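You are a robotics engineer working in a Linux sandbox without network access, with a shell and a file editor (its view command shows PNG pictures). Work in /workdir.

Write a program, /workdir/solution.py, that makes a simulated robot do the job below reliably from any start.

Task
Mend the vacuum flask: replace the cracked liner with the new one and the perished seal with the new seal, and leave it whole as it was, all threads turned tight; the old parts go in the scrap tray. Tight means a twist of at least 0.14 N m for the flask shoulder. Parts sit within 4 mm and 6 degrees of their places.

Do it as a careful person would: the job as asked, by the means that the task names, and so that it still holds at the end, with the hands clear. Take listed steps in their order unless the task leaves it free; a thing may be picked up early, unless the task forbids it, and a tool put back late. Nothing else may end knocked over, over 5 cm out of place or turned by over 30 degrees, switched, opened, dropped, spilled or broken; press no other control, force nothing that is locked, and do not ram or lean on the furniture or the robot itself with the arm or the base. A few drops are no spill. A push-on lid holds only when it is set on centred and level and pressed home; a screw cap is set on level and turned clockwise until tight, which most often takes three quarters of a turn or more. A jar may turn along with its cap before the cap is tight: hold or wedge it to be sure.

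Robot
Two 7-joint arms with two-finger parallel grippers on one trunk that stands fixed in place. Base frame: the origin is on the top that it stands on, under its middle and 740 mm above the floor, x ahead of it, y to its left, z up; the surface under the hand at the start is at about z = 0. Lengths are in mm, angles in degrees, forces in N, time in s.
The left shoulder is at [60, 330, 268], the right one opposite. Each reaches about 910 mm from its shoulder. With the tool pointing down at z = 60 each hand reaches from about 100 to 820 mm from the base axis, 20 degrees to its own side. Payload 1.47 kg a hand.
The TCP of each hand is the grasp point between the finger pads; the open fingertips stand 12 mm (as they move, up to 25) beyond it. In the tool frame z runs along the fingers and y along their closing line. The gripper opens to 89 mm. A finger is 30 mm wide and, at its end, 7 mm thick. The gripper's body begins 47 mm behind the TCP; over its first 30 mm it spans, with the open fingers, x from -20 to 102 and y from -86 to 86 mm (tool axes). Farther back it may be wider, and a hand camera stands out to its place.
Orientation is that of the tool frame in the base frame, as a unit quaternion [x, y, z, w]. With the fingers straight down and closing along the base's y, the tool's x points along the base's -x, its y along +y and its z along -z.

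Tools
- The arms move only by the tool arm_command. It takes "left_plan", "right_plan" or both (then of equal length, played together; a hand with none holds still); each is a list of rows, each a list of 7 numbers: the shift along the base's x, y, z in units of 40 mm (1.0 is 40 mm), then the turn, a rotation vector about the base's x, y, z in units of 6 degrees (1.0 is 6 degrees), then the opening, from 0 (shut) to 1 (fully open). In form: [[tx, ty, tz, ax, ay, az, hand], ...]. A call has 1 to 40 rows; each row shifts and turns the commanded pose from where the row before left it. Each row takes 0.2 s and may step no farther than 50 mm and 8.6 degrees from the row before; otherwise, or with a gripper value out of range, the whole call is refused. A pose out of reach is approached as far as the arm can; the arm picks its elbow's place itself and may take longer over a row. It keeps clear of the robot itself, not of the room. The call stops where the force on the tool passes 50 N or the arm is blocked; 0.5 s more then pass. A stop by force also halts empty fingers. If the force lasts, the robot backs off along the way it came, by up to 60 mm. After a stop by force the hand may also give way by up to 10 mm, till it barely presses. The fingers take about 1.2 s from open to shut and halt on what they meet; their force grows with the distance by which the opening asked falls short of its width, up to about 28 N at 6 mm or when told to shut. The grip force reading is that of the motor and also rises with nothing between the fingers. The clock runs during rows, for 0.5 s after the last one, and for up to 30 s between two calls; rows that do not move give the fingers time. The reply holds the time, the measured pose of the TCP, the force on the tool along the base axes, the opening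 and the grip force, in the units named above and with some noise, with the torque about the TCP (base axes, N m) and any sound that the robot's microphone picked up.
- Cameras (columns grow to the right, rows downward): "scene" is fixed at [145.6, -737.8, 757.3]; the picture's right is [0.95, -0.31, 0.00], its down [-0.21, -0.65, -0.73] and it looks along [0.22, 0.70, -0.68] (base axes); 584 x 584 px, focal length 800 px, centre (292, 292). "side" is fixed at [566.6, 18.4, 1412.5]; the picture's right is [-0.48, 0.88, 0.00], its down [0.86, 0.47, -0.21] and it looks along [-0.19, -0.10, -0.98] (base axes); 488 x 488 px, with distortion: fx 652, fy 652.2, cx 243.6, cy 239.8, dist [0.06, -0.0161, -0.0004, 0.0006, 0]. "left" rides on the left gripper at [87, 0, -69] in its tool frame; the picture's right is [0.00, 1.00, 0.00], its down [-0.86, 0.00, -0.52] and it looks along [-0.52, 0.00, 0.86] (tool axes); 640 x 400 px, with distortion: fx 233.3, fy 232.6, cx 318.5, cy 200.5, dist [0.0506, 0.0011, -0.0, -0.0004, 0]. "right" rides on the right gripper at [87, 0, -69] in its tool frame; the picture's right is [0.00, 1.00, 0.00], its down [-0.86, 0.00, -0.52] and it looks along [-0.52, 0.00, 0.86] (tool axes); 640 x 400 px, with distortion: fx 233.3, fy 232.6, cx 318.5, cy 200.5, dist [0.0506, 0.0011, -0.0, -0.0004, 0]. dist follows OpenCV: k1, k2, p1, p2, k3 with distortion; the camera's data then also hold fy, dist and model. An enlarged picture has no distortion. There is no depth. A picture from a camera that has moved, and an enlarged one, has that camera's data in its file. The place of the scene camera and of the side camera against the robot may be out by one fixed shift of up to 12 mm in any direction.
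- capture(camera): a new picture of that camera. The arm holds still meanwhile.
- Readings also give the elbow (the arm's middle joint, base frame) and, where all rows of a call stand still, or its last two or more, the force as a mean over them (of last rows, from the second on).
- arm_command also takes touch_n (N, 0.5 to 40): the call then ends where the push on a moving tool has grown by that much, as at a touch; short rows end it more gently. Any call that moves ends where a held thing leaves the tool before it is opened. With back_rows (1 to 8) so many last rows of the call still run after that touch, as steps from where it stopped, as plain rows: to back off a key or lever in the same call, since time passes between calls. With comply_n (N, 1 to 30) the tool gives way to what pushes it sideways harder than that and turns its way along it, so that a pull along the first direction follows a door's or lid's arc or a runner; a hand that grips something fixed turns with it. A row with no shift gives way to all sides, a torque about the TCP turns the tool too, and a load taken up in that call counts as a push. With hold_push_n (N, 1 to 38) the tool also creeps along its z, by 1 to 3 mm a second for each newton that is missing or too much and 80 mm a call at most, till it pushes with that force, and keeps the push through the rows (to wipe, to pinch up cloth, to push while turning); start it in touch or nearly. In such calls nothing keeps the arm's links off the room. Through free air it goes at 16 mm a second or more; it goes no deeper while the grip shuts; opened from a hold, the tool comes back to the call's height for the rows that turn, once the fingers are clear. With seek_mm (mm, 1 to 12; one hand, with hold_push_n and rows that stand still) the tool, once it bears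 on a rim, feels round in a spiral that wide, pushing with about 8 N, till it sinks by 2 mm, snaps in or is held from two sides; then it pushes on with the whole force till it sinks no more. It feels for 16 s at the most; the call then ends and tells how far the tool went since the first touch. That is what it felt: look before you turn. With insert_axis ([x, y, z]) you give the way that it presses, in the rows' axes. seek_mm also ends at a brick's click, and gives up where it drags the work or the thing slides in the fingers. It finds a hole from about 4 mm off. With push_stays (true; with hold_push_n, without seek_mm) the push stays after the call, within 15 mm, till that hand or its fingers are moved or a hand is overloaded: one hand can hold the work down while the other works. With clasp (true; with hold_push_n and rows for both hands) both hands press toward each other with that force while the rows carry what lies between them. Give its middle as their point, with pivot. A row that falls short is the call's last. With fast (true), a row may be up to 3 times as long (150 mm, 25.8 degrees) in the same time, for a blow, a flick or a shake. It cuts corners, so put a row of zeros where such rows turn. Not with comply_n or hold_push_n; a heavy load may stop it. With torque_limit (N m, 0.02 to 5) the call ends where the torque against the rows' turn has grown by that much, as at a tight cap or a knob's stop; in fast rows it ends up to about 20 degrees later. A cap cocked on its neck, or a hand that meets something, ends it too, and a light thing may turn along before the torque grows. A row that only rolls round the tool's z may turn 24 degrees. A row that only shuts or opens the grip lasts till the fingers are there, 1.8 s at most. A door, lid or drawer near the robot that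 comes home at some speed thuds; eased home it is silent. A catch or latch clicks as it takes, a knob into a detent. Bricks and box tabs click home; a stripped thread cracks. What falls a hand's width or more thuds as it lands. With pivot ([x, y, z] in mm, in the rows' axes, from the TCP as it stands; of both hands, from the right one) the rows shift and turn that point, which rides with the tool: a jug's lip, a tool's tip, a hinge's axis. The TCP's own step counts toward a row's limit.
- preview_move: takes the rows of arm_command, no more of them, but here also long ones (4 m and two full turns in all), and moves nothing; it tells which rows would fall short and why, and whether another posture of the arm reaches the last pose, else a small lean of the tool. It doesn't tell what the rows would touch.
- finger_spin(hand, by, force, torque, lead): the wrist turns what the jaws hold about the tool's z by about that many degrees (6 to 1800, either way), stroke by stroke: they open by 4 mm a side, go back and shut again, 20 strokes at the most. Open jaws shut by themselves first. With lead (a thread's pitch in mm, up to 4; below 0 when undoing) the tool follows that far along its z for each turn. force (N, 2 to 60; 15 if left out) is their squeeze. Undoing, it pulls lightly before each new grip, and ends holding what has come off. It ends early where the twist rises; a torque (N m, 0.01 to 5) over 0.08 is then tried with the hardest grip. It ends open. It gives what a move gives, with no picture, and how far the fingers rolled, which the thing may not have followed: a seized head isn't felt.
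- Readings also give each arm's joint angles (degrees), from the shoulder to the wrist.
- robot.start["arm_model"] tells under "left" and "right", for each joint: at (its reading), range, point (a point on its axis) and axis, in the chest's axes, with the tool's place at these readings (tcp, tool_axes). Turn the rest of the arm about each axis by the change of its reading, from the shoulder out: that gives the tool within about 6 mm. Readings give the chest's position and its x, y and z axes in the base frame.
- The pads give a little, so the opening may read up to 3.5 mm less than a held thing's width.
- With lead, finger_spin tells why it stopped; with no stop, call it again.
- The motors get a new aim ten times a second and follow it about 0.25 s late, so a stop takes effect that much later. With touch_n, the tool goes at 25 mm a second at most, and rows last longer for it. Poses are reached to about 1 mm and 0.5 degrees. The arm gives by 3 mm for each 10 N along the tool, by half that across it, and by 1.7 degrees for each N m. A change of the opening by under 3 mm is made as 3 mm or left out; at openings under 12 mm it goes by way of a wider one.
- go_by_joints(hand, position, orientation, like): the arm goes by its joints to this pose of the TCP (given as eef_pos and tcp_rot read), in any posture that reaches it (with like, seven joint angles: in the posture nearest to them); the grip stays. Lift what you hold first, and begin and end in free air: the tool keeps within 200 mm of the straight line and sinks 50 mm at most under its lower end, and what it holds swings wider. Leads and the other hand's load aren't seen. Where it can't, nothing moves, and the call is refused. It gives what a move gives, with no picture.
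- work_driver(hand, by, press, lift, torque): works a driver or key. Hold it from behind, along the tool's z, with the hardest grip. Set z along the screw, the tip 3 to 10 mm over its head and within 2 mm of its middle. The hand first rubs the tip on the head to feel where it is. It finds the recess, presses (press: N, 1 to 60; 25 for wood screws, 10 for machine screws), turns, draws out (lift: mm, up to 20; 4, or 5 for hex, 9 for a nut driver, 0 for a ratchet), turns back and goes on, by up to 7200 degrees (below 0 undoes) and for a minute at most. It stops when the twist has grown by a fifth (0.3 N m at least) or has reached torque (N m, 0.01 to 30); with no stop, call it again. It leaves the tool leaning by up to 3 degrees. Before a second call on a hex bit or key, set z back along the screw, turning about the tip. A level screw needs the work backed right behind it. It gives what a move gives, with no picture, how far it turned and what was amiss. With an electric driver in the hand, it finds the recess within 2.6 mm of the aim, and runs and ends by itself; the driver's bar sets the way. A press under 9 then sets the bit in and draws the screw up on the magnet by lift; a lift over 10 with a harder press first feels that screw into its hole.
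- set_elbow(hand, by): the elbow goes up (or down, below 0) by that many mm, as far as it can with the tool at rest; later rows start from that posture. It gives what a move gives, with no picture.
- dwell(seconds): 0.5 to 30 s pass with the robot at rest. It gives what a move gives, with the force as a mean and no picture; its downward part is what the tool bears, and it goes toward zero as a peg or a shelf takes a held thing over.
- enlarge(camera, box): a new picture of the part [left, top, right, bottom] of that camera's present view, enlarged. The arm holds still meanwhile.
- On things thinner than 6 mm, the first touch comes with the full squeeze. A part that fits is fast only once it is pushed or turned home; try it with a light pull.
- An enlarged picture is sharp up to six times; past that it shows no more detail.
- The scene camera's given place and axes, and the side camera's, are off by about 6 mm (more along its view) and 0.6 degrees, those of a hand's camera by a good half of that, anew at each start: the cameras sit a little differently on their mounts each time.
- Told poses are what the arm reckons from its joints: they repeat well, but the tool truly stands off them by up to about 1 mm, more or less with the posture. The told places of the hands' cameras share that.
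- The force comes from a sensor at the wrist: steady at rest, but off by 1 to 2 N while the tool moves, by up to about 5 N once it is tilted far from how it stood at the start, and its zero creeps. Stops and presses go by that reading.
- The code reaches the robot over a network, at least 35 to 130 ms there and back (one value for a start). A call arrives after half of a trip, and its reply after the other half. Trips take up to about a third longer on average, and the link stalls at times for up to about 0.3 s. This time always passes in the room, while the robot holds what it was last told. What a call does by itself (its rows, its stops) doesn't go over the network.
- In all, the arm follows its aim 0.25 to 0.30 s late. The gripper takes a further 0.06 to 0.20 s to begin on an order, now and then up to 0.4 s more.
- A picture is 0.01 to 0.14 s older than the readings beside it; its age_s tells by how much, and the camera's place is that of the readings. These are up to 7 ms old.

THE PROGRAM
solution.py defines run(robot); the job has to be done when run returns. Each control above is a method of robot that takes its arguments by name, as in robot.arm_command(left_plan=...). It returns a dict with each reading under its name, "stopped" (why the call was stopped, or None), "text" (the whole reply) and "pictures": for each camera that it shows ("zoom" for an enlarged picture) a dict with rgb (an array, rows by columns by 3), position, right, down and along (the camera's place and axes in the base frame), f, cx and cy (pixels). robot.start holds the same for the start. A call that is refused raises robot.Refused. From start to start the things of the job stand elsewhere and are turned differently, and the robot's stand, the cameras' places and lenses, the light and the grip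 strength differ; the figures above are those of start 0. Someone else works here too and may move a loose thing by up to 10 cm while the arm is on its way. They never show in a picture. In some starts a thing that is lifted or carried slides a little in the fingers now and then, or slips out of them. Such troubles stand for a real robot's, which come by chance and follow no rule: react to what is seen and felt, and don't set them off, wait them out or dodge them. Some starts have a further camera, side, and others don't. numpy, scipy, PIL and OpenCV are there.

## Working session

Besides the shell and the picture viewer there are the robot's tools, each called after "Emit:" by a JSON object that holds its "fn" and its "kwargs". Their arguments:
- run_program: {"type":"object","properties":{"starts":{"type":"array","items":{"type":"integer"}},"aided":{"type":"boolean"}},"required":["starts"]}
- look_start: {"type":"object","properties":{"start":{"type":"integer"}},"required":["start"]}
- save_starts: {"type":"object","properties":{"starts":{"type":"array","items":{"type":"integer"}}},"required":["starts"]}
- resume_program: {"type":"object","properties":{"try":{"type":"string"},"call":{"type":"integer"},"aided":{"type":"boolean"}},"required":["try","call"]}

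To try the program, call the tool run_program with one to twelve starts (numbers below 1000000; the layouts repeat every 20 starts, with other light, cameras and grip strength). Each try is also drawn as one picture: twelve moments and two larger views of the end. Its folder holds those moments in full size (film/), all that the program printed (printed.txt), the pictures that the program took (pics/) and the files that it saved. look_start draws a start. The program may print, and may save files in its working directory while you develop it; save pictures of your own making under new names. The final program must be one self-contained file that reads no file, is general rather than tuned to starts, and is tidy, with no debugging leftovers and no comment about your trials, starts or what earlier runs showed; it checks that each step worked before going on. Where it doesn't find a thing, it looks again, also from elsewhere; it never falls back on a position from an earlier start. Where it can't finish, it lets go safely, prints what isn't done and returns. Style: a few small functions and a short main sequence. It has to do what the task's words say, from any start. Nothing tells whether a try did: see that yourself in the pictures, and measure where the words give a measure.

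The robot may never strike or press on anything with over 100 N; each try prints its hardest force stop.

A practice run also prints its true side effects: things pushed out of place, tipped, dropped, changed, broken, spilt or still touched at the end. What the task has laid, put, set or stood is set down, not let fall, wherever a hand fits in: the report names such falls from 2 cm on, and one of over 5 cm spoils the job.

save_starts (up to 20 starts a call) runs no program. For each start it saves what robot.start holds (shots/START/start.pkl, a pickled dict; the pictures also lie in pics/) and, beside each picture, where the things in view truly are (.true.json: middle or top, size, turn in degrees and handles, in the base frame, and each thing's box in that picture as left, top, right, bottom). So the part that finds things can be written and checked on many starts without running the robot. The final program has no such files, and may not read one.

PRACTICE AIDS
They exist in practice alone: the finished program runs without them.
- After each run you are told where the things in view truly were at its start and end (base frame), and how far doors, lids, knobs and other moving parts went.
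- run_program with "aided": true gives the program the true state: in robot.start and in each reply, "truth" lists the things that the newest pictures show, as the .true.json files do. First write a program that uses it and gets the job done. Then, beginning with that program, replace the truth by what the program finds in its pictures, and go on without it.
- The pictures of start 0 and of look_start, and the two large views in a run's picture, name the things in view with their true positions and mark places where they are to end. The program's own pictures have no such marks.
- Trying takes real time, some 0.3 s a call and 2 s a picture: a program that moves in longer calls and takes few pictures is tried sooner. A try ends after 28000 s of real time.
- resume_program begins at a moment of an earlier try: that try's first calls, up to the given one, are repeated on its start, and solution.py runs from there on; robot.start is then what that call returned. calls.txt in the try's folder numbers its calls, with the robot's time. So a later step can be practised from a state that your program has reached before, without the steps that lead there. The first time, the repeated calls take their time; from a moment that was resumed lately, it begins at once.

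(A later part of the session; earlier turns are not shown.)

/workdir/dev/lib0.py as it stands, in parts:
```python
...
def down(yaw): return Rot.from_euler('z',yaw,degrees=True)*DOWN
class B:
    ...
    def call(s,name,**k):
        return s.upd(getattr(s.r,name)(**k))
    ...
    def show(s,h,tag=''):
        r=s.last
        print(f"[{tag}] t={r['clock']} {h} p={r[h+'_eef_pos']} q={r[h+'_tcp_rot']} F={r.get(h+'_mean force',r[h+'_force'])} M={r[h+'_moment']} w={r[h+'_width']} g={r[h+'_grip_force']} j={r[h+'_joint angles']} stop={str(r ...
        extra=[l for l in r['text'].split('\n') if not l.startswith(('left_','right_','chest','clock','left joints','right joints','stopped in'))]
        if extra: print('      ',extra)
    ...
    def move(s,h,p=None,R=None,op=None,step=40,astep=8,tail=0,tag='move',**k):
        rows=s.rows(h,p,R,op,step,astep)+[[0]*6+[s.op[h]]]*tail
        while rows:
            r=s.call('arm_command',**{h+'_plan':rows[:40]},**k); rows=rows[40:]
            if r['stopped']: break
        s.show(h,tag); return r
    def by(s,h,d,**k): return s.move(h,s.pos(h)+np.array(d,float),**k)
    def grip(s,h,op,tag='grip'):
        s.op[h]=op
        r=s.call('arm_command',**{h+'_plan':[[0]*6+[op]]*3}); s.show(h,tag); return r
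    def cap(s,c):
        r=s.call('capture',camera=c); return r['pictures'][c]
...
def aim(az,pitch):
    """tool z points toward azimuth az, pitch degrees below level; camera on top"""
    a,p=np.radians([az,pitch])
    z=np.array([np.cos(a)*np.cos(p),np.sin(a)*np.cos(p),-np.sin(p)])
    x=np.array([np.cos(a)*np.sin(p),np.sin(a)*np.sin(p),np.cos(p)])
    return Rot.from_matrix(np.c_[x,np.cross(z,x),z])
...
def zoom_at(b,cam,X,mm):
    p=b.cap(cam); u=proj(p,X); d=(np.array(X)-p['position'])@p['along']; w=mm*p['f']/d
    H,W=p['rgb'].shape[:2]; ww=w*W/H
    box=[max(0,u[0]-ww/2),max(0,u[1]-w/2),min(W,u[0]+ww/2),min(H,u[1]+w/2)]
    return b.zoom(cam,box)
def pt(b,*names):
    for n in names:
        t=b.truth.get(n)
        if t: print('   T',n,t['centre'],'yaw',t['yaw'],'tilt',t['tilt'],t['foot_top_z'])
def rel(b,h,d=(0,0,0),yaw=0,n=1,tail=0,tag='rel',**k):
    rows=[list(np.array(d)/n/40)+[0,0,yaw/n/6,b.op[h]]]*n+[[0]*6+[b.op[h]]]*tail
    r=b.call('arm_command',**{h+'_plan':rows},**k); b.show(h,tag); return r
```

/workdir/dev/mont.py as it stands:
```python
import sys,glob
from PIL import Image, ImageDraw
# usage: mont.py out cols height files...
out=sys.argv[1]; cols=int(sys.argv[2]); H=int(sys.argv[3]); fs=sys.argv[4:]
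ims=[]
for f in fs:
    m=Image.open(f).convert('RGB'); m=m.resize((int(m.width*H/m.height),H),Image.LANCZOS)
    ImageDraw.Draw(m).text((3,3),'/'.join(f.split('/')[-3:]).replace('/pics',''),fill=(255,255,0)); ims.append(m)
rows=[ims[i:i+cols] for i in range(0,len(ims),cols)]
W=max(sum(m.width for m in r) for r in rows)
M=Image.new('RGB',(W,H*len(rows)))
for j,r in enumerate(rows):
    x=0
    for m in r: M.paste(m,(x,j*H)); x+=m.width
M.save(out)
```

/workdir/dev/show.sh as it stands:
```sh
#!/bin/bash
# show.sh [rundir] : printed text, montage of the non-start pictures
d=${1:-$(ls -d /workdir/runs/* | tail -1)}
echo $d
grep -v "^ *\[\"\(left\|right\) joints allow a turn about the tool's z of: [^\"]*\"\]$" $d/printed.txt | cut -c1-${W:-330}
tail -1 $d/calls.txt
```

```bash
cd /workdir; W=160 dev/show.sh | head -8; python3 dev/mont.py v/a.png 3 300 $(ls runs/014_start0/pics/*zoom.png | tail -2)
```

```text
/workdir/runs/014_start0
grip43.0 t=147.0 z=200.0 w=43.2 g=0.1 F=[0.22, 0.0, -0.07] seal=[347.0, -131.0, 192.0] tilt=0 rel=-8.0 liner=[346.0, -130.0, 103.0]
dwell    t=148.7 z=200.0 w=43.2 g=0.1 F=[0.21, 0.01, -0.13] seal=[347.0, -131.0, 192.0] tilt=0 rel=-8.0 liner=[346.0, -130.0, 103.0]
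up6      t=150.4 z=205.6 w=43.2 g=0.0 F=[0.15, -0.18, -0.39] seal=[347.0, -131.0, 192.0] tilt=0 rel=-13.6 liner=[346.0, -130.0, 103.0]
up16     t=152.1 z=216.2 w=43.2 g=0.0 F=[0.23, -0.08, -0.04] seal=[347.0, -130.0, 192.0] tilt=0 rel=-24.2 liner=[346.0, -130.0, 103.0]
dwell    t=156.7 z=216.1 w=43.2 g=0.1 F=[0.13, -0.13, -0.16] seal=[347.0, -130.0, 192.0] tilt=0 rel=-24.1 liner=[346.0, -130.0, 103.0]
down     t=158.6 z=204.1 w=43.2 g=0.0 F=[0.2, -0.13, -0.12] seal=[347.0, -131.0, 192.0] tilt=0 rel=-12.1 liner=[346.0, -130.0, 103.0]
open     t=161.3 z=199.8 w=53.2 g=0.1 F=[-0.01, -0.05, -0.1] seal=[347.0, -131.0, 192.0] tilt=0 rel=-7.8 liner=[346.0, -130.0, 103.0]
```

View /workdir/v/a.png

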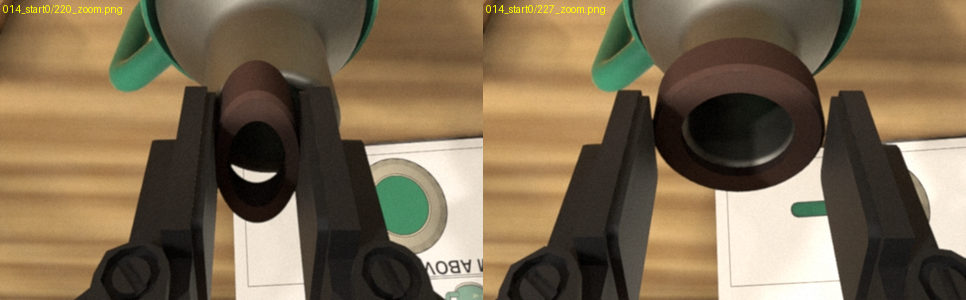

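```bash
cd /workdir; tail -1 runs/014_start0/calls.txt; cat > dev/e1.py <<'EOF'
def run(robot):
    b=B(robot); h='left'
    c=np.array([347,-133,0.])
    b.grip(h,0.6)
    b.move(h,[c[0],c[1],200],tail=2); b.move(h,[c[0],c[1],200],tail=2)
    b.grip(h,42.5/88.8)
    rel(b,h,[0,0,26],n=6,tail=1); b.cap(h); pt(b,'perished seal')
    b.grip(h,36/88.8); b.call('dwell',seconds=1); b.show(h)
    rel(b,h,[0,0,50],n=2)
    b.move(h,[320,190,270]); b.cap(h); pt(b,'perished seal')
    b.move(h,[320,190,45]); b.by(h,[0,0,-25],touch_n=2,step=5);  b.cap(h); pt(b,'perished seal')
    b.grip(h,0.6); b.by(h,[0,0,100],tail=1); zoom_at(b,h,[320,190,10],150); b.by(h,[0,0,140])
    b.move(h,[c[0],c[1],280],tail=2); zoom_at(b,h,c+[0,0,190],130)
    b.move(h,[c[0],c[1],192],tail=2); b.grip(h,0)
    rel(b,h,[0,0,140],n=7,tail=2); b.cap(h); pt(b,'cracked liner','flask body')
    zoom_at(b,'right',c+[0,0,200],250)
    b.move(h,[410,130,335]); b.move(h,[410,130,200]); b.by(h,[0,0,-25],touch_n=3,step=5)
    b.grip(h,0.7); b.cap(h); pt(b,'cracked liner'); b.by(h,[0,0,100],tail=1); b.cap(h); pt(b,'cracked liner')
    b.move(h,[c[0],c[1],280],tail=2); zoom_at(b,h,c+[0,0,130],130)
    b.move(h,[250,250,350])
    h='right'
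    L=np.array([419,-347,0.])
    b.move(h,[L[0],L[1],350],down(0)); b.move(h,[L[0],L[1],280],down(0),tail=2); zoom_at(b,h,L+[0,0,185],130)
    b.move(h,[L[0],L[1],186],op=0.7,tail=2); b.grip(h,0)
    rel(b,h,[0,0,150],n=7,tail=2); b.cap(h); pt(b,'new liner','liner carton','flask body')
    b.move(h,[c[0],c[1],335],tail=2); b.move(h,[c[0],c[1],335],tail=2);b.cap(h); pt(b,'new liner','flask body')
    b.move('left',[300,60,260],aim(-80,25),tail=2); zoom_at(b,'left',c+[0,0,200],250)
EOF
cat dev/lib0.py dev/e1.py > solution.py
```

```text
191 200.7 s capture
```

Emit:
{"fn": "resume_program", "kwargs": {"try": "014_start0", "call": 191, "aided": true}}

```text
start 0: the program ran to its end; ended at 266 s after 53 calls; force stops 0; side effects: new liner is still touched; picture: runs/015_start0/film.png
truly, at the start (base frame, mm): flask body middle [357.0, -154.0, 68.0], turned -68.0 degrees; new liner middle [419.0, -347.0, 96.0], turned -122.0 degrees; new seal middle [169.0, -246.0, 6.0], turned 30.0 degrees; flask cover middle [348.0, -131.0, 207.0], turned -68.0 degrees; flask shoulder middle [348.0, -131.0, 166.0], turned -68.0 degrees; scrap tray top [383.0, 150.0, 4.0], turned 90.0 degrees; scrap tray middle [383.0, 150.0, 18.0], turned -90.0 degrees; flask leaflet middle [637.0, 69.0, 133.0], turned -84.0 degrees; liner carton middle [419.0, -347.0, 25.0], turned -122.0 degrees
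truly, at the end (base frame, mm): flask body middle [364.0, -151.0, 68.0], turned -48.0 degrees; new liner middle [347.0, -133.0, 246.0], turned -122.0 degrees; new seal middle [169.0, -246.0, 6.0], turned 30.0 degrees; pouring ring middle [300.0, -10.0, 88.0], turned -126.0 degrees; cork stopper middle [299.0, -9.0, 84.0], turned -126.0 degrees; flask cover middle [200.0, 29.0, 36.0], turned -68.0 degrees; flask shoulder middle [300.0, -10.0, 43.0], turned -126.0 degrees; cracked liner middle [409.0, 130.0, 97.0], turned -46.0 degrees; perished seal middle [410.0, 129.0, 186.0], turned -46.0 degrees; scrap tray top [382.0, 157.0, 4.0], turned 88.0 degrees; scrap tray middle [382.0, 157.0, 18.0], turned -92.0 degrees; flask leaflet middle [637.0, 69.0, 133.0], turned -84.0 degrees; liner carton middle [419.0, -347.0, 25.0], turned -122.0 degrees
, -44.8, -48.9, 116.8, -32.2, 95.2, -150.3] stop=None
       ['hardest press of base, trunk or arm so far: 108 N', 'stops so far: 3']
[move] t=251.2 right p=[418.1, -347.0, 280.1] q=[0.0, 1.0, -0.001, 0.001] F=[0.76, 0.49, -0.61] M=[-0.05, 0.05, 0.0] w=88.8 g=0.0 j=[70.0, -47.4, -52.9, 128.5, -36.2, 85.7, -148.7] stop=None
       ['hardest press of base, trunk or arm so far: 108 N', 'stops so far: 3']
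[move] t=252.9 right p=[418.9, -347.3, 185.5] q=[-0.001, 1.0, -0.001, 0.0] F=[0.77, 0.39, -0.36] M=[-0.06, 0.05, 0.0] w=62.0 g=0.0 j=[71.2, -47.4, -63.7, 139.6, -44.0, 72.3, -146.3] stop=None
       ['hardest press of base, trunk or arm so far: 108 N', 'stops so far: 3']
[grip] t=254.9 right p=[418.9, -347.3, 185.6] q=[-0.001, 1.0, -0.001, 0.001] F=[0.33, 0.41, 0.32] M=[-0.06, 0.02, 0.0] w=36.0 g=27.9 j=[71.2, -47.5, -63.7, 139.7, -44.0, 72.3, -146.3] stop=None
       ['hardest press of base, trunk or arm so far: 108 N', 'stops so far: 3']
[rel] t=257.4 right p=[419.0, -347.0, 335.7] q=[0.0, 1.0, -0.001, 0.0] F=[0.12, 0.05, -1.65] M=[-0.05, 0.05, 0.0] w=36.0 g=28.1 j=[71.7, -45.6, -49.5, 119.5, -33.1, 93.4, -149.8] stop=None
       ['hardest press of base, trunk or arm so far: 108 N', 'stops so far: 3']
   T new liner [419.0, -347.0, 247.0] yaw -122.0 tilt 0 [154.0, 339.0]
   T liner carton [419.0, -347.0, 25.0] yaw -122.0 tilt 0 [0.0, 50.0]
   T flask body [364.0, -151.0, 68.0] yaw -48.0 tilt 0 [0.0, 135.0]
[move] t=259.6 right p=[347.4, -132.8, 334.8] q=[0.0, 1.0, -0.001, 0.001] F=[0.09, 0.92, -1.74] M=[-0.02, 0.04, 0.0] w=36.0 g=27.6 j=[81.8, -32.9, -35.0, 123.0, -18.3, 85.2, -127.1] stop=None
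       ['hardest press of base, trunk or arm so far: 108 N', 'stops so far: 3']
[move] t=260.8 right p=[347.4, -133.0, 334.8] q=[0.0, 1.0, -0.001, 0.001] F=[0.25, 0.05, -1.91] M=[-0.01, 0.03, 0.01] w=36.0 g=27.7 j=[81.8, -32.9, -35.0, 123.0, -18.3, 85.2, -127.1] stop=None
       ['hardest press of base, trunk or arm so far: 108 N', 'stops so far: 3']
   T new liner [347.0, -133.0, 246.0] yaw -122.0 tilt 0 [153.0, 338.0]
   T flask body [364.0, -151.0, 68.0] yaw -48.0 tilt 0 [0.0, 135.0]
[move] t=265.3 left p=[299.5, 69.4, 267.6] q=[-0.596, 0.636, -0.375, -0.317] F=[-0.1, 0.3, -0.6] M=[-0.12, 0.02, 0.02] w=62.4 g=0.1 j=[13.1, -44.6, 7.2, 163.4, 74.1, 60.9, -114.6] stop=stopped in row 15 (left hand): the arm was blocked (forearm on somethi
       ['the left forearm leant on something, up to 47 N', 'hardest press of base, trunk or arm so far: 108 N', 'stops so far: 4']
```

```bash
cd /workdir; W=125 dev/show.sh; python3 dev/mont.py v/a.png 3 400 $(ls runs/015_start0/pics/*zoom.png | tail -6)
```

```text
/workdir/runs/015_start0
[grip] t=202.3 left p=[346.8, -133.1, 220.9] q=[0.002, 1.0, -0.001, 0.0] F=[0.29, -0.03, -0.27] M=[0.01, 0.05, 0.01] w=53.6 g
[move] t=203.5 left p=[346.7, -132.9, 200.2] q=[0.002, 1.0, -0.001, 0.0] F=[0.19, -0.04, -0.71] M=[0.03, 0.04, 0.01] w=53.6 g
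[move] t=204.7 left p=[346.7, -133.0, 200.4] q=[0.002, 1.0, -0.001, 0.0] F=[0.19, -0.15, -0.35] M=[0.02, 0.03, 0.0] w=53.6 g=
[grip] t=206.1 left p=[347.9, -133.2, 200.3] q=[0.002, 1.0, -0.001, 0.0] F=[0.28, -0.16, -0.47] M=[0.03, 0.06, 0.01] w=42.8 g
[rel] t=208.1 left p=[347.1, -133.4, 226.2] q=[0.002, 1.0, -0.001, 0.0] F=[0.0, 0.0, -0.4] M=[0.0, 0.01, 0.0] w=42.8 g=0.0 j=
   T perished seal [347.0, -133.0, 192.0] yaw -45.0 tilt 0 [186.0, 198.0]
[grip] t=209.6 left p=[347.1, -133.4, 226.1] q=[0.002, 1.0, -0.001, 0.0] F=[-0.03, -0.12, -0.39] M=[0.01, 0.02, 0.0] w=35.6 g
[] t=211.2 left p=[347.1, -133.4, 226.1] q=[0.002, 1.0, -0.001, 0.0] F=[-0.04, -0.12, -0.4] M=[0.01, 0.02, -0.01] w=35.6 g=0.
[rel] t=212.2 left p=[347.4, -133.2, 276.0] q=[0.002, 1.0, -0.001, 0.0] F=[0.5, -0.2, -0.6] M=[0.03, 0.07, 0.01] w=35.6 g=0.0
[move] t=215.4 left p=[322.5, 145.4, 267.2] q=[0.01, 1.0, 0.002, -0.002] F=[0.4, 0.2, -0.3] M=[-0.03, 0.07, 0.0] w=35.6 g=0.1
       ['the left forearm leant on something, up to 119 N', 'hardest press of base, trunk or arm so far: 108 N', 'stops so fa
   T perished seal [347.0, -133.0, 192.0] yaw -45.0 tilt 0 [186.0, 198.0]
[move] t=217.3 left p=[319.9, 189.8, 45.1] q=[0.01, 1.0, 0.002, -0.003] F=[0.5, 0.2, -0.3] M=[-0.04, 0.08, -0.01] w=35.6 g=0.
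       ['hardest press of base, trunk or arm so far: 108 N', 'stops so far: 1']
[move] t=219.0 left p=[320.2, 189.6, 28.7] q=[0.01, 1.0, 0.001, -0.002] F=[-0.1, -0.2, 0.9] M=[0.03, 0.04, 0.0] w=35.6 g=0.2 
       ['hardest press of base, trunk or arm so far: 108 N', 'stops so far: 1']
   T perished seal [347.0, -133.0, 192.0] yaw -45.0 tilt 0 [186.0, 198.0]
[grip] t=220.7 left p=[320.2, 189.5, 28.6] q=[0.01, 1.0, 0.001, -0.002] F=[0.36, -0.72, -0.18] M=[0.03, 0.06, 0.0] w=53.6 g=0
       ['hardest press of base, trunk or arm so far: 108 N', 'stops so far: 1']
[move] t=222.1 left p=[319.7, 190.1, 128.9] q=[0.01, 1.0, 0.001, -0.001] F=[0.4, -0.3, -0.2] M=[0.05, 0.05, 0.0] w=53.6 g=0.1
       ['hardest press of base, trunk or arm so far: 108 N', 'stops so far: 1']
[move] t=224.3 left p=[318.9, 189.0, 186.4] q=[0.013, 1.0, 0.005, -0.002] F=[0.4, -0.1, -0.3] M=[0.0, 0.07, 0.0] w=53.6 g=0.1
       ['the left forearm leant on something, up to 60 N', 'hardest press of base, trunk or arm so far: 108 N', 'stops so far
[move] t=227.1 left p=[346.7, -132.6, 279.2] q=[0.013, 1.0, 0.004, -0.002] F=[0.17, -0.47, -0.08] M=[0.04, 0.04, -0.01] w=53.
       ['hardest press of base, trunk or arm so far: 108 N', 'stops so far: 2']
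[move] t=228.9 left p=[346.6, -133.3, 193.2] q=[0.013, 1.0, 0.004, -0.002] F=[0.6, -0.39, -0.79] M=[0.04, 0.03, 0.0] w=53.6 g
       ['hardest press of base, trunk or arm so far: 108 N', 'stops so far: 2']
[grip] t=230.7 left p=[346.6, -133.3, 193.2] q=[0.013, 1.0, 0.004, -0.002] F=[0.14, -0.12, -0.24] M=[0.03, 0.03, 0.0] w=42.4 
       ['hardest press of base, trunk or arm so far: 108 N', 'stops so far: 2']
[rel] t=233.1 left p=[346.8, -133.2, 332.9] q=[0.012, 1.0, 0.006, -0.003] F=[0.06, -0.23, -2.07] M=[0.05, 0.03, 0.0] w=39.2 g
       ['hardest press of base, trunk or arm so far: 108 N', 'stops so far: 2']
   T cracked liner [347.0, -133.0, 236.0] yaw -46.0 tilt 0 [144.0, 329.0]
   T flask body [364.0, -151.0, 68.0] yaw -48.0 tilt 0 [0.0, 135.0]
[move] t=235.4 left p=[409.9, 130.5, 334.6] q=[0.013, 1.0, 0.006, -0.003] F=[0.0, 0.0, -2.6] M=[0.02, 0.01, 0.0] w=40.0 g=27.
       ['hardest press of base, trunk or arm so far: 108 N', 'stops so far: 2']
[move] t=236.8 left p=[409.8, 129.2, 200.0] q=[0.013, 1.0, 0.006, -0.003] F=[0.1, 0.0, -2.2] M=[-0.01, 0.02, 0.02] w=39.2 g=2
       ['hardest press of base, trunk or arm so far: 108 N', 'stops so far: 2']
[move] t=237.9 left p=[410.1, 129.3, 196.9] q=[0.013, 1.0, 0.006, -0.003] F=[0.0, -0.2, -2.2] M=[0.02, 0.0, 0.0] w=39.6 g=26.
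       ['hardest press of base, trunk or arm so far: 108 N', 'stops so far: 2']
[grip] t=239.5 left p=[410.1, 129.3, 195.9] q=[0.013, 1.0, 0.006, -0.003] F=[0.21, -0.15, -0.16] M=[0.03, 0.05, -0.01] w=62.4
       ['hardest press of base, trunk or arm so far: 108 N', 'stops so far: 2']
   T cracked liner [409.0, 130.0, 97.0] yaw -46.0 tilt 0 [4.0, 189.0]
[move] t=241.0 left p=[409.9, 130.1, 296.2] q=[0.012, 1.0, 0.006, -0.002] F=[0.4, 0.1, -0.5] M=[-0.01, 0.06, 0.0] w=62.4 g=0.
       ['hardest press of base, trunk or arm so far: 108 N', 'stops so far: 2']
   T cracked liner [409.0, 130.0, 97.0] yaw -46.0 tilt 0 [4.0, 189.0]
[move] t=243.5 left p=[347.0, -133.4, 280.0] q=[0.012, 1.0, 0.006, -0.002] F=[0.01, -0.66, 0.02] M=[0.01, 0.06, -0.01] w=62.4
       ['hardest press of base, trunk or arm so far: 108 N', 'stops so far: 2']
[move] t=246.9 left p=[276.2, 144.9, 329.1] q=[0.013, 1.0, 0.007, -0.003] F=[0.3, -0.2, 0.0] M=[0.04, 0.06, 0.0] w=62.4 g=0.1
       ['the left forearm leant on something, up to 38 N', 'hardest press of base, trunk or arm so far: 108 N', 'stops so far
[move] t=249.8 right p=[420.1, -346.6, 350.8] q=[-0.002, 1.0, 0.001, 0.001] F=[0.3, 0.2, -0.1] M=[-0.02, 0.05, 0.0] w=88.8 g=
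       ['hardest press of base, trunk or arm so far: 108 N', 'stops so far: 3']
[move] t=251.2 right p=[418.1, -347.0, 280.1] q=[0.0, 1.0, -0.001, 0.001] F=[0.76, 0.49, -0.61] M=[-0.05, 0.05, 0.0] w=88.8 g
       ['hardest press of base, trunk or arm so far: 108 N', 'stops so far: 3']
[move] t=252.9 right p=[418.9, -347.3, 185.5] q=[-0.001, 1.0, -0.001, 0.0] F=[0.77, 0.39, -0.36] M=[-0.06, 0.05, 0.0] w=62.0 
       ['hardest press of base, trunk or arm so far: 108 N', 'stops so far: 3']
[grip] t=254.9 right p=[418.9, -347.3, 185.6] q=[-0.001, 1.0, -0.001, 0.001] F=[0.33, 0.41, 0.32] M=[-0.06, 0.02, 0.0] w=36.0
       ['hardest press of base, trunk or arm so far: 108 N', 'stops so far: 3']
[rel] t=257.4 right p=[419.0, -347.0, 335.7] q=[0.0, 1.0, -0.001, 0.0] F=[0.12, 0.05, -1.65] M=[-0.05, 0.05, 0.0] w=36.0 g=28
       ['hardest press of base, trunk or arm so far: 108 N', 'stops so far: 3']
   T new liner [419.0, -347.0, 247.0] yaw -122.0 tilt 0 [154.0, 339.0]
   T liner carton [419.0, -347.0, 25.0] yaw -122.0 tilt 0 [0.0, 50.0]
   T flask body [364.0, -151.0, 68.0] yaw -48.0 tilt 0 [0.0, 135.0]
[move] t=259.6 right p=[347.4, -132.8, 334.8] q=[0.0, 1.0, -0.001, 0.001] F=[0.09, 0.92, -1.74] M=[-0.02, 0.04, 0.0] w=36.0 g
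       ['hardest press of base, trunk or arm so far: 108 N', 'stops so far: 3']
[move] t=260.8 right p=[347.4, -133.0, 334.8] q=[0.0, 1.0, -0.001, 0.001] F=[0.25, 0.05, -1.91] M=[-0.01, 0.03, 0.01] w=36.0 
       ['hardest press of base, trunk or arm so far: 108 N', 'stops so far: 3']
   T new liner [347.0, -133.0, 246.0] yaw -122.0 tilt 0 [153.0, 338.0]
   T flask body [364.0, -151.0, 68.0] yaw -48.0 tilt 0 [0.0, 135.0]
[move] t=265.3 left p=[299.5, 69.4, 267.6] q=[-0.596, 0.636, -0.375, -0.317] F=[-0.1, 0.3, -0.6] M=[-0.12, 0.02, 0.02] w=62.4
       ['the left forearm leant on something, up to 47 N', 'hardest press of base, trunk or arm so far: 108 N', 'stops so far
244 265.7 s enlarge
```

View /workdir/v/a.png

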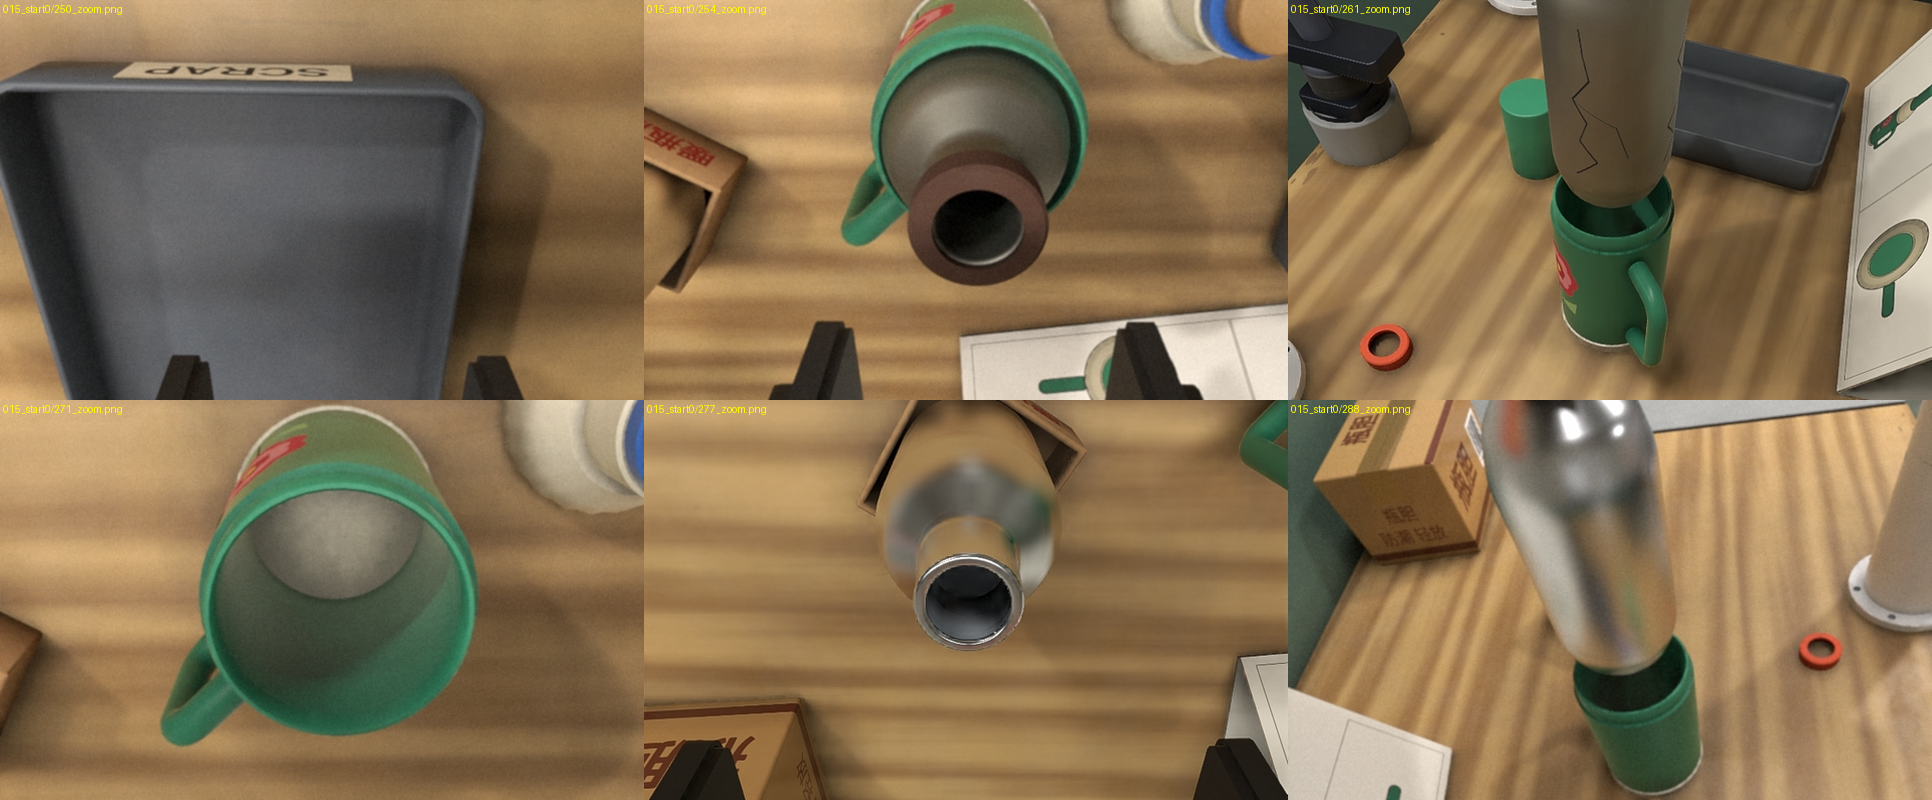

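```bash
cd /workdir; grep -B1 "leant" runs/015_start0/printed.txt | cut -c1-330; ls runs/015_start0/film; python3 dev/mont.py v/a.png 4 450 runs/015_start0/film/*.png
```

```text
[move] t=215.4 left p=[322.5, 145.4, 267.2] q=[0.01, 1.0, 0.002, -0.002] F=[0.4, 0.2, -0.3] M=[-0.03, 0.07, 0.0] w=35.6 g=0.1 j=[27.5, -30.7, 6.3, 138.6, 3.3, 72.3, -149.2] stop=stopped in row 9 (left hand): the arm was blocked (forearm on somethin
       ['the left forearm leant on something, up to 119 N', 'hardest press of base, trunk or arm so far: 108 N', 'stops so far: 1']
--
[move] t=224.3 left p=[318.9, 189.0, 186.4] q=[0.013, 1.0, 0.005, -0.002] F=[0.4, -0.1, -0.3] M=[0.0, 0.07, 0.0] w=53.6 g=0.1 j=[21.6, -32.7, 6.8, 153.4, 3.8, 59.7, -156.1] stop=stopped in row 4 (left hand): the arm was blocked (forearm on somethin
       ['the left forearm leant on something, up to 60 N', 'hardest press of base, trunk or arm so far: 108 N', 'stops so far: 2']
--
[move] t=246.9 left p=[276.2, 144.9, 329.1] q=[0.013, 1.0, 0.007, -0.003] F=[0.3, -0.2, 0.0] M=[0.04, 0.06, 0.0] w=62.4 g=0.1 j=[22.6, -38.7, 12.7, 132.8, 7.4, 85.9, -149.6] stop=stopped in row 10 (left hand): the arm was blocked (forearm on somethi
       ['the left forearm leant on something, up to 38 N', 'hardest press of base, trunk or arm so far: 108 N', 'stops so far: 3']
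--
[move] t=265.3 left p=[299.5, 69.4, 267.6] q=[-0.596, 0.636, -0.375, -0.317] F=[-0.1, 0.3, -0.6] M=[-0.12, 0.02, 0.02] w=62.4 g=0.1 j=[13.1, -44.6, 7.2, 163.4, 74.1, 60.9, -114.6] stop=stopped in row 15 (left hand): the arm was blocked (forearm on somethi
       ['the left forearm leant on something, up to 47 N', 'hardest press of base, trunk or arm so far: 108 N', 'stops so far: 4']
00_143s.png
01_152s.png
02_160s.png
03_173s.png
04_182s.png
05_196s.png
06_208s.png
07_221s.png
08_233s.png
09_247s.png
10_261s.png
11_266s.png
```

View /workdir/v/a.png

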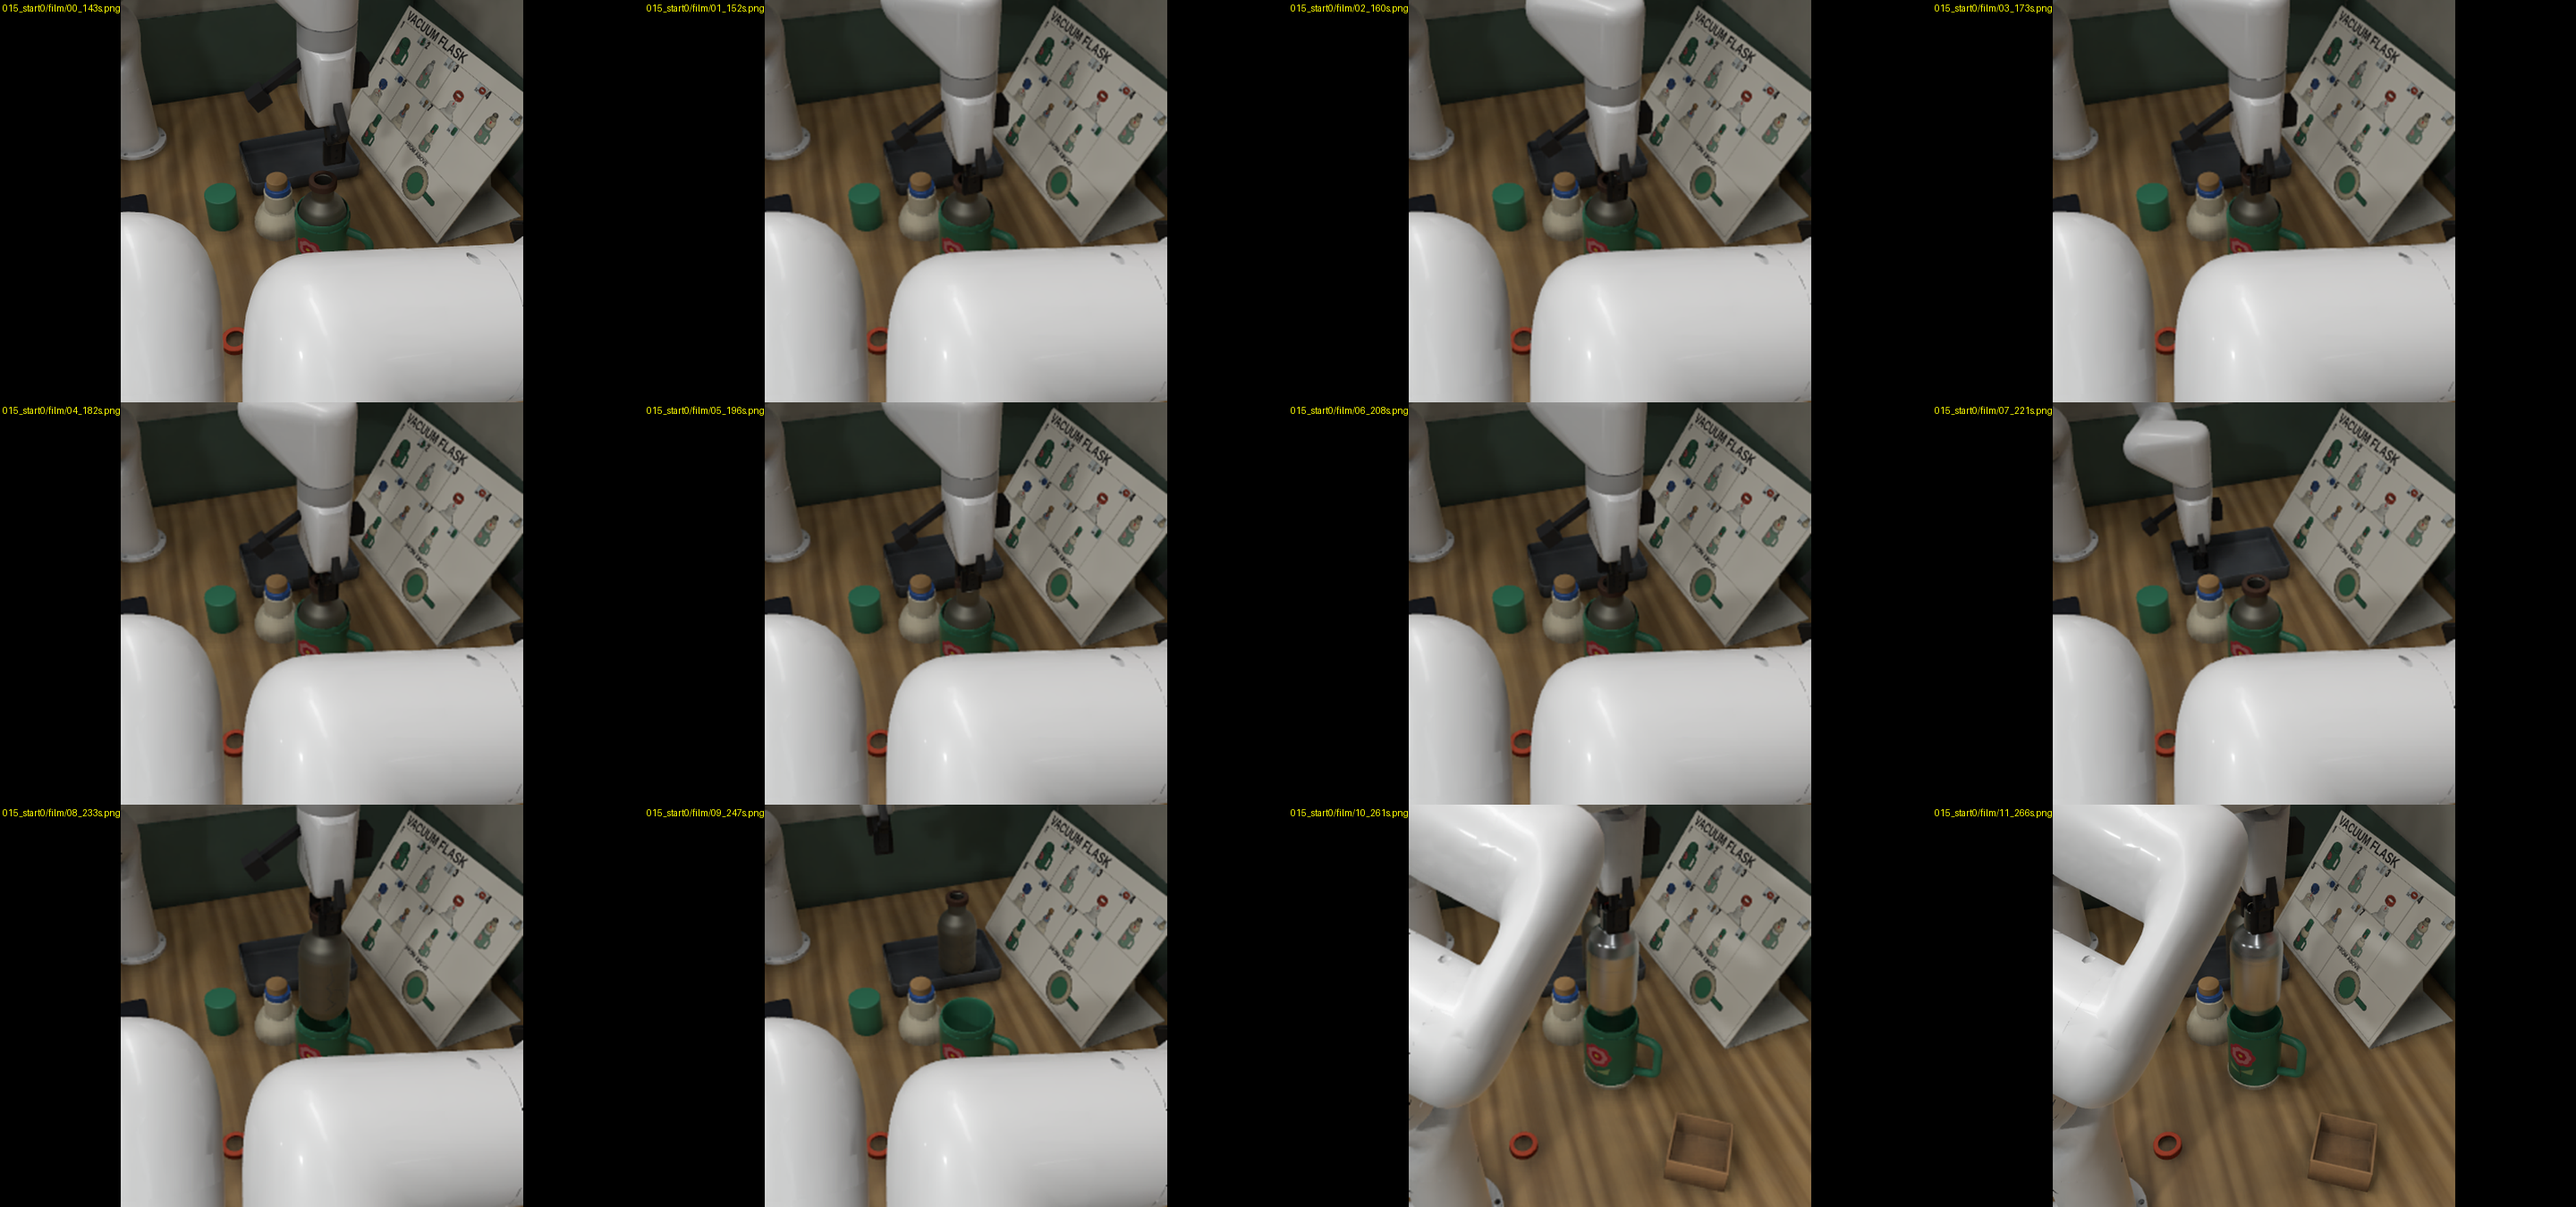

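```bash
cd /workdir; cat > dev/kin.py <<'EOF'
import pickle, numpy as np
from scipy.spatial.transform import Rotation as Rot
np.set_printoptions(precision=1,suppress=True,linewidth=160)
S0=pickle.load(open('/workdir/shots/0/start.pkl','rb'))
def fk(h,q,S=S0):
    m=S['arm_model'][h]; R=np.eye(3); t=np.zeros(3); pts=[]; axs=[]
    for i in range(7):
        p=np.array(m['point'][i]); a=np.array(m['axis'][i]); a=a/np.linalg.norm(a)
        pts.append(R@p+t); axs.append(R@a)
        Ri=Rot.from_rotvec(a*np.radians(q[i]-m['at'][i])).as_matrix()
        t=t+R@(p-Ri@p); R=R@Ri
    o=np.array(S['chest position'])
    return np.array(pts)+o,np.array(axs),R@np.array(m['tcp'])+t+o,R@np.array(m['tool_axes']).T
def ray(p,u,v):
    x=(u-p['cx'])/p['f']; y=(v-p['cy'])/p.get('fy',p['f'])
    if 'dist' in p:
        k=p['dist']; x0,y0=x,y
        for _ in range(20):
            r2=x*x+y*y; g=1+k[0]*r2+k[1]*r2*r2; x,y=x0/g,y0/g
    return x*p['right']+y*p['down']+p['along']
def onz(p,u,v,z):
    d=ray(p,u,v); return p['position']+d*(z-p['position'][2])/d[2]
if __name__=='__main__':
    for q in ([27.5,-30.7,6.3,138.6,3.3,72.3,-149.2],[21.6,-32.7,6.8,153.4,3.8,59.7,-156.1],[22.6,-38.7,12.7,132.8,7.4,85.9,-149.6],[13.1,-44.6,7.2,163.4,74.1,60.9,-114.6],[46.7,-13.9,-8.8,100.3,-2.1,93.5,-141.9],[59.2,-28.9,4.4,127.2,2.1,81.6,-117.3]):
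        P,A,t,R=fk('left',q); print('elbow',P[3],'axis',(A[3]*100),'wrist',P[5],'tcp',t)
    p=S0['pictures']['left']
    print(onz(p,575,2,0),onz(p,462,255,0))
    p=S0['pictures']['scene']
    print(onz(p,55,152,0),onz(p,250,122,0))
EOF
python3 dev/kin.py
```

```text
elbow [-35.5 373.2 546.7] axis [54.3 83.8  5.6] wrist [259.  184.6 514.3] tcp [322.5 145.4 267.1]
elbow [-48.6 366.2 542.8] axis [45.8 88.7  6.4] wrist [251.1 219.2 433.7] tcp [318.5 189.1 186.3]
elbow [-76.6 374.3 528.8] axis [53.3 83.5 13.7] wrist [212.9 181.4 577. ] tcp [276.2 144.5 329.3]
elbow [-105.7  361.7  513.3] axis [31.2 94.6  8.8] wrist [217.2 264.4 415.2] tcp [299.5  69.4 267.3]
elbow [ 52.2 350.  565. ] axis [61.7 78.6 -3.7] wrist [319.6 144.4 662.9] tcp [379.3  97.7 416. ]
elbow [  7.6 410.1 549.9] axis [89.1 45.3  3.7] wrist [165.3  97.5 576.7] tcp [200.4  29.9 330. ]
[232.1 489.8   0. ] [763.  498.3   0. ]
[115.8 489.7   0. ] [458.5 481.3   0. ]
```

```bash
cd /workdir; python3 -c "
from PIL import Image
import pickle
for cam in ('left','right'):
    M=Image.new('RGB',(480*4,300*5))
    for i in range(20):
        s=pickle.load(open(f'shots/{i}/start.pkl','rb'))
        M.paste(Image.fromarray(s['pictures'][cam]['rgb']).resize((480,300)),((i%4)*480,(i//4)*300))
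    M.save(f'v/all_{cam}.png')
"
```

```text
(no output)
```

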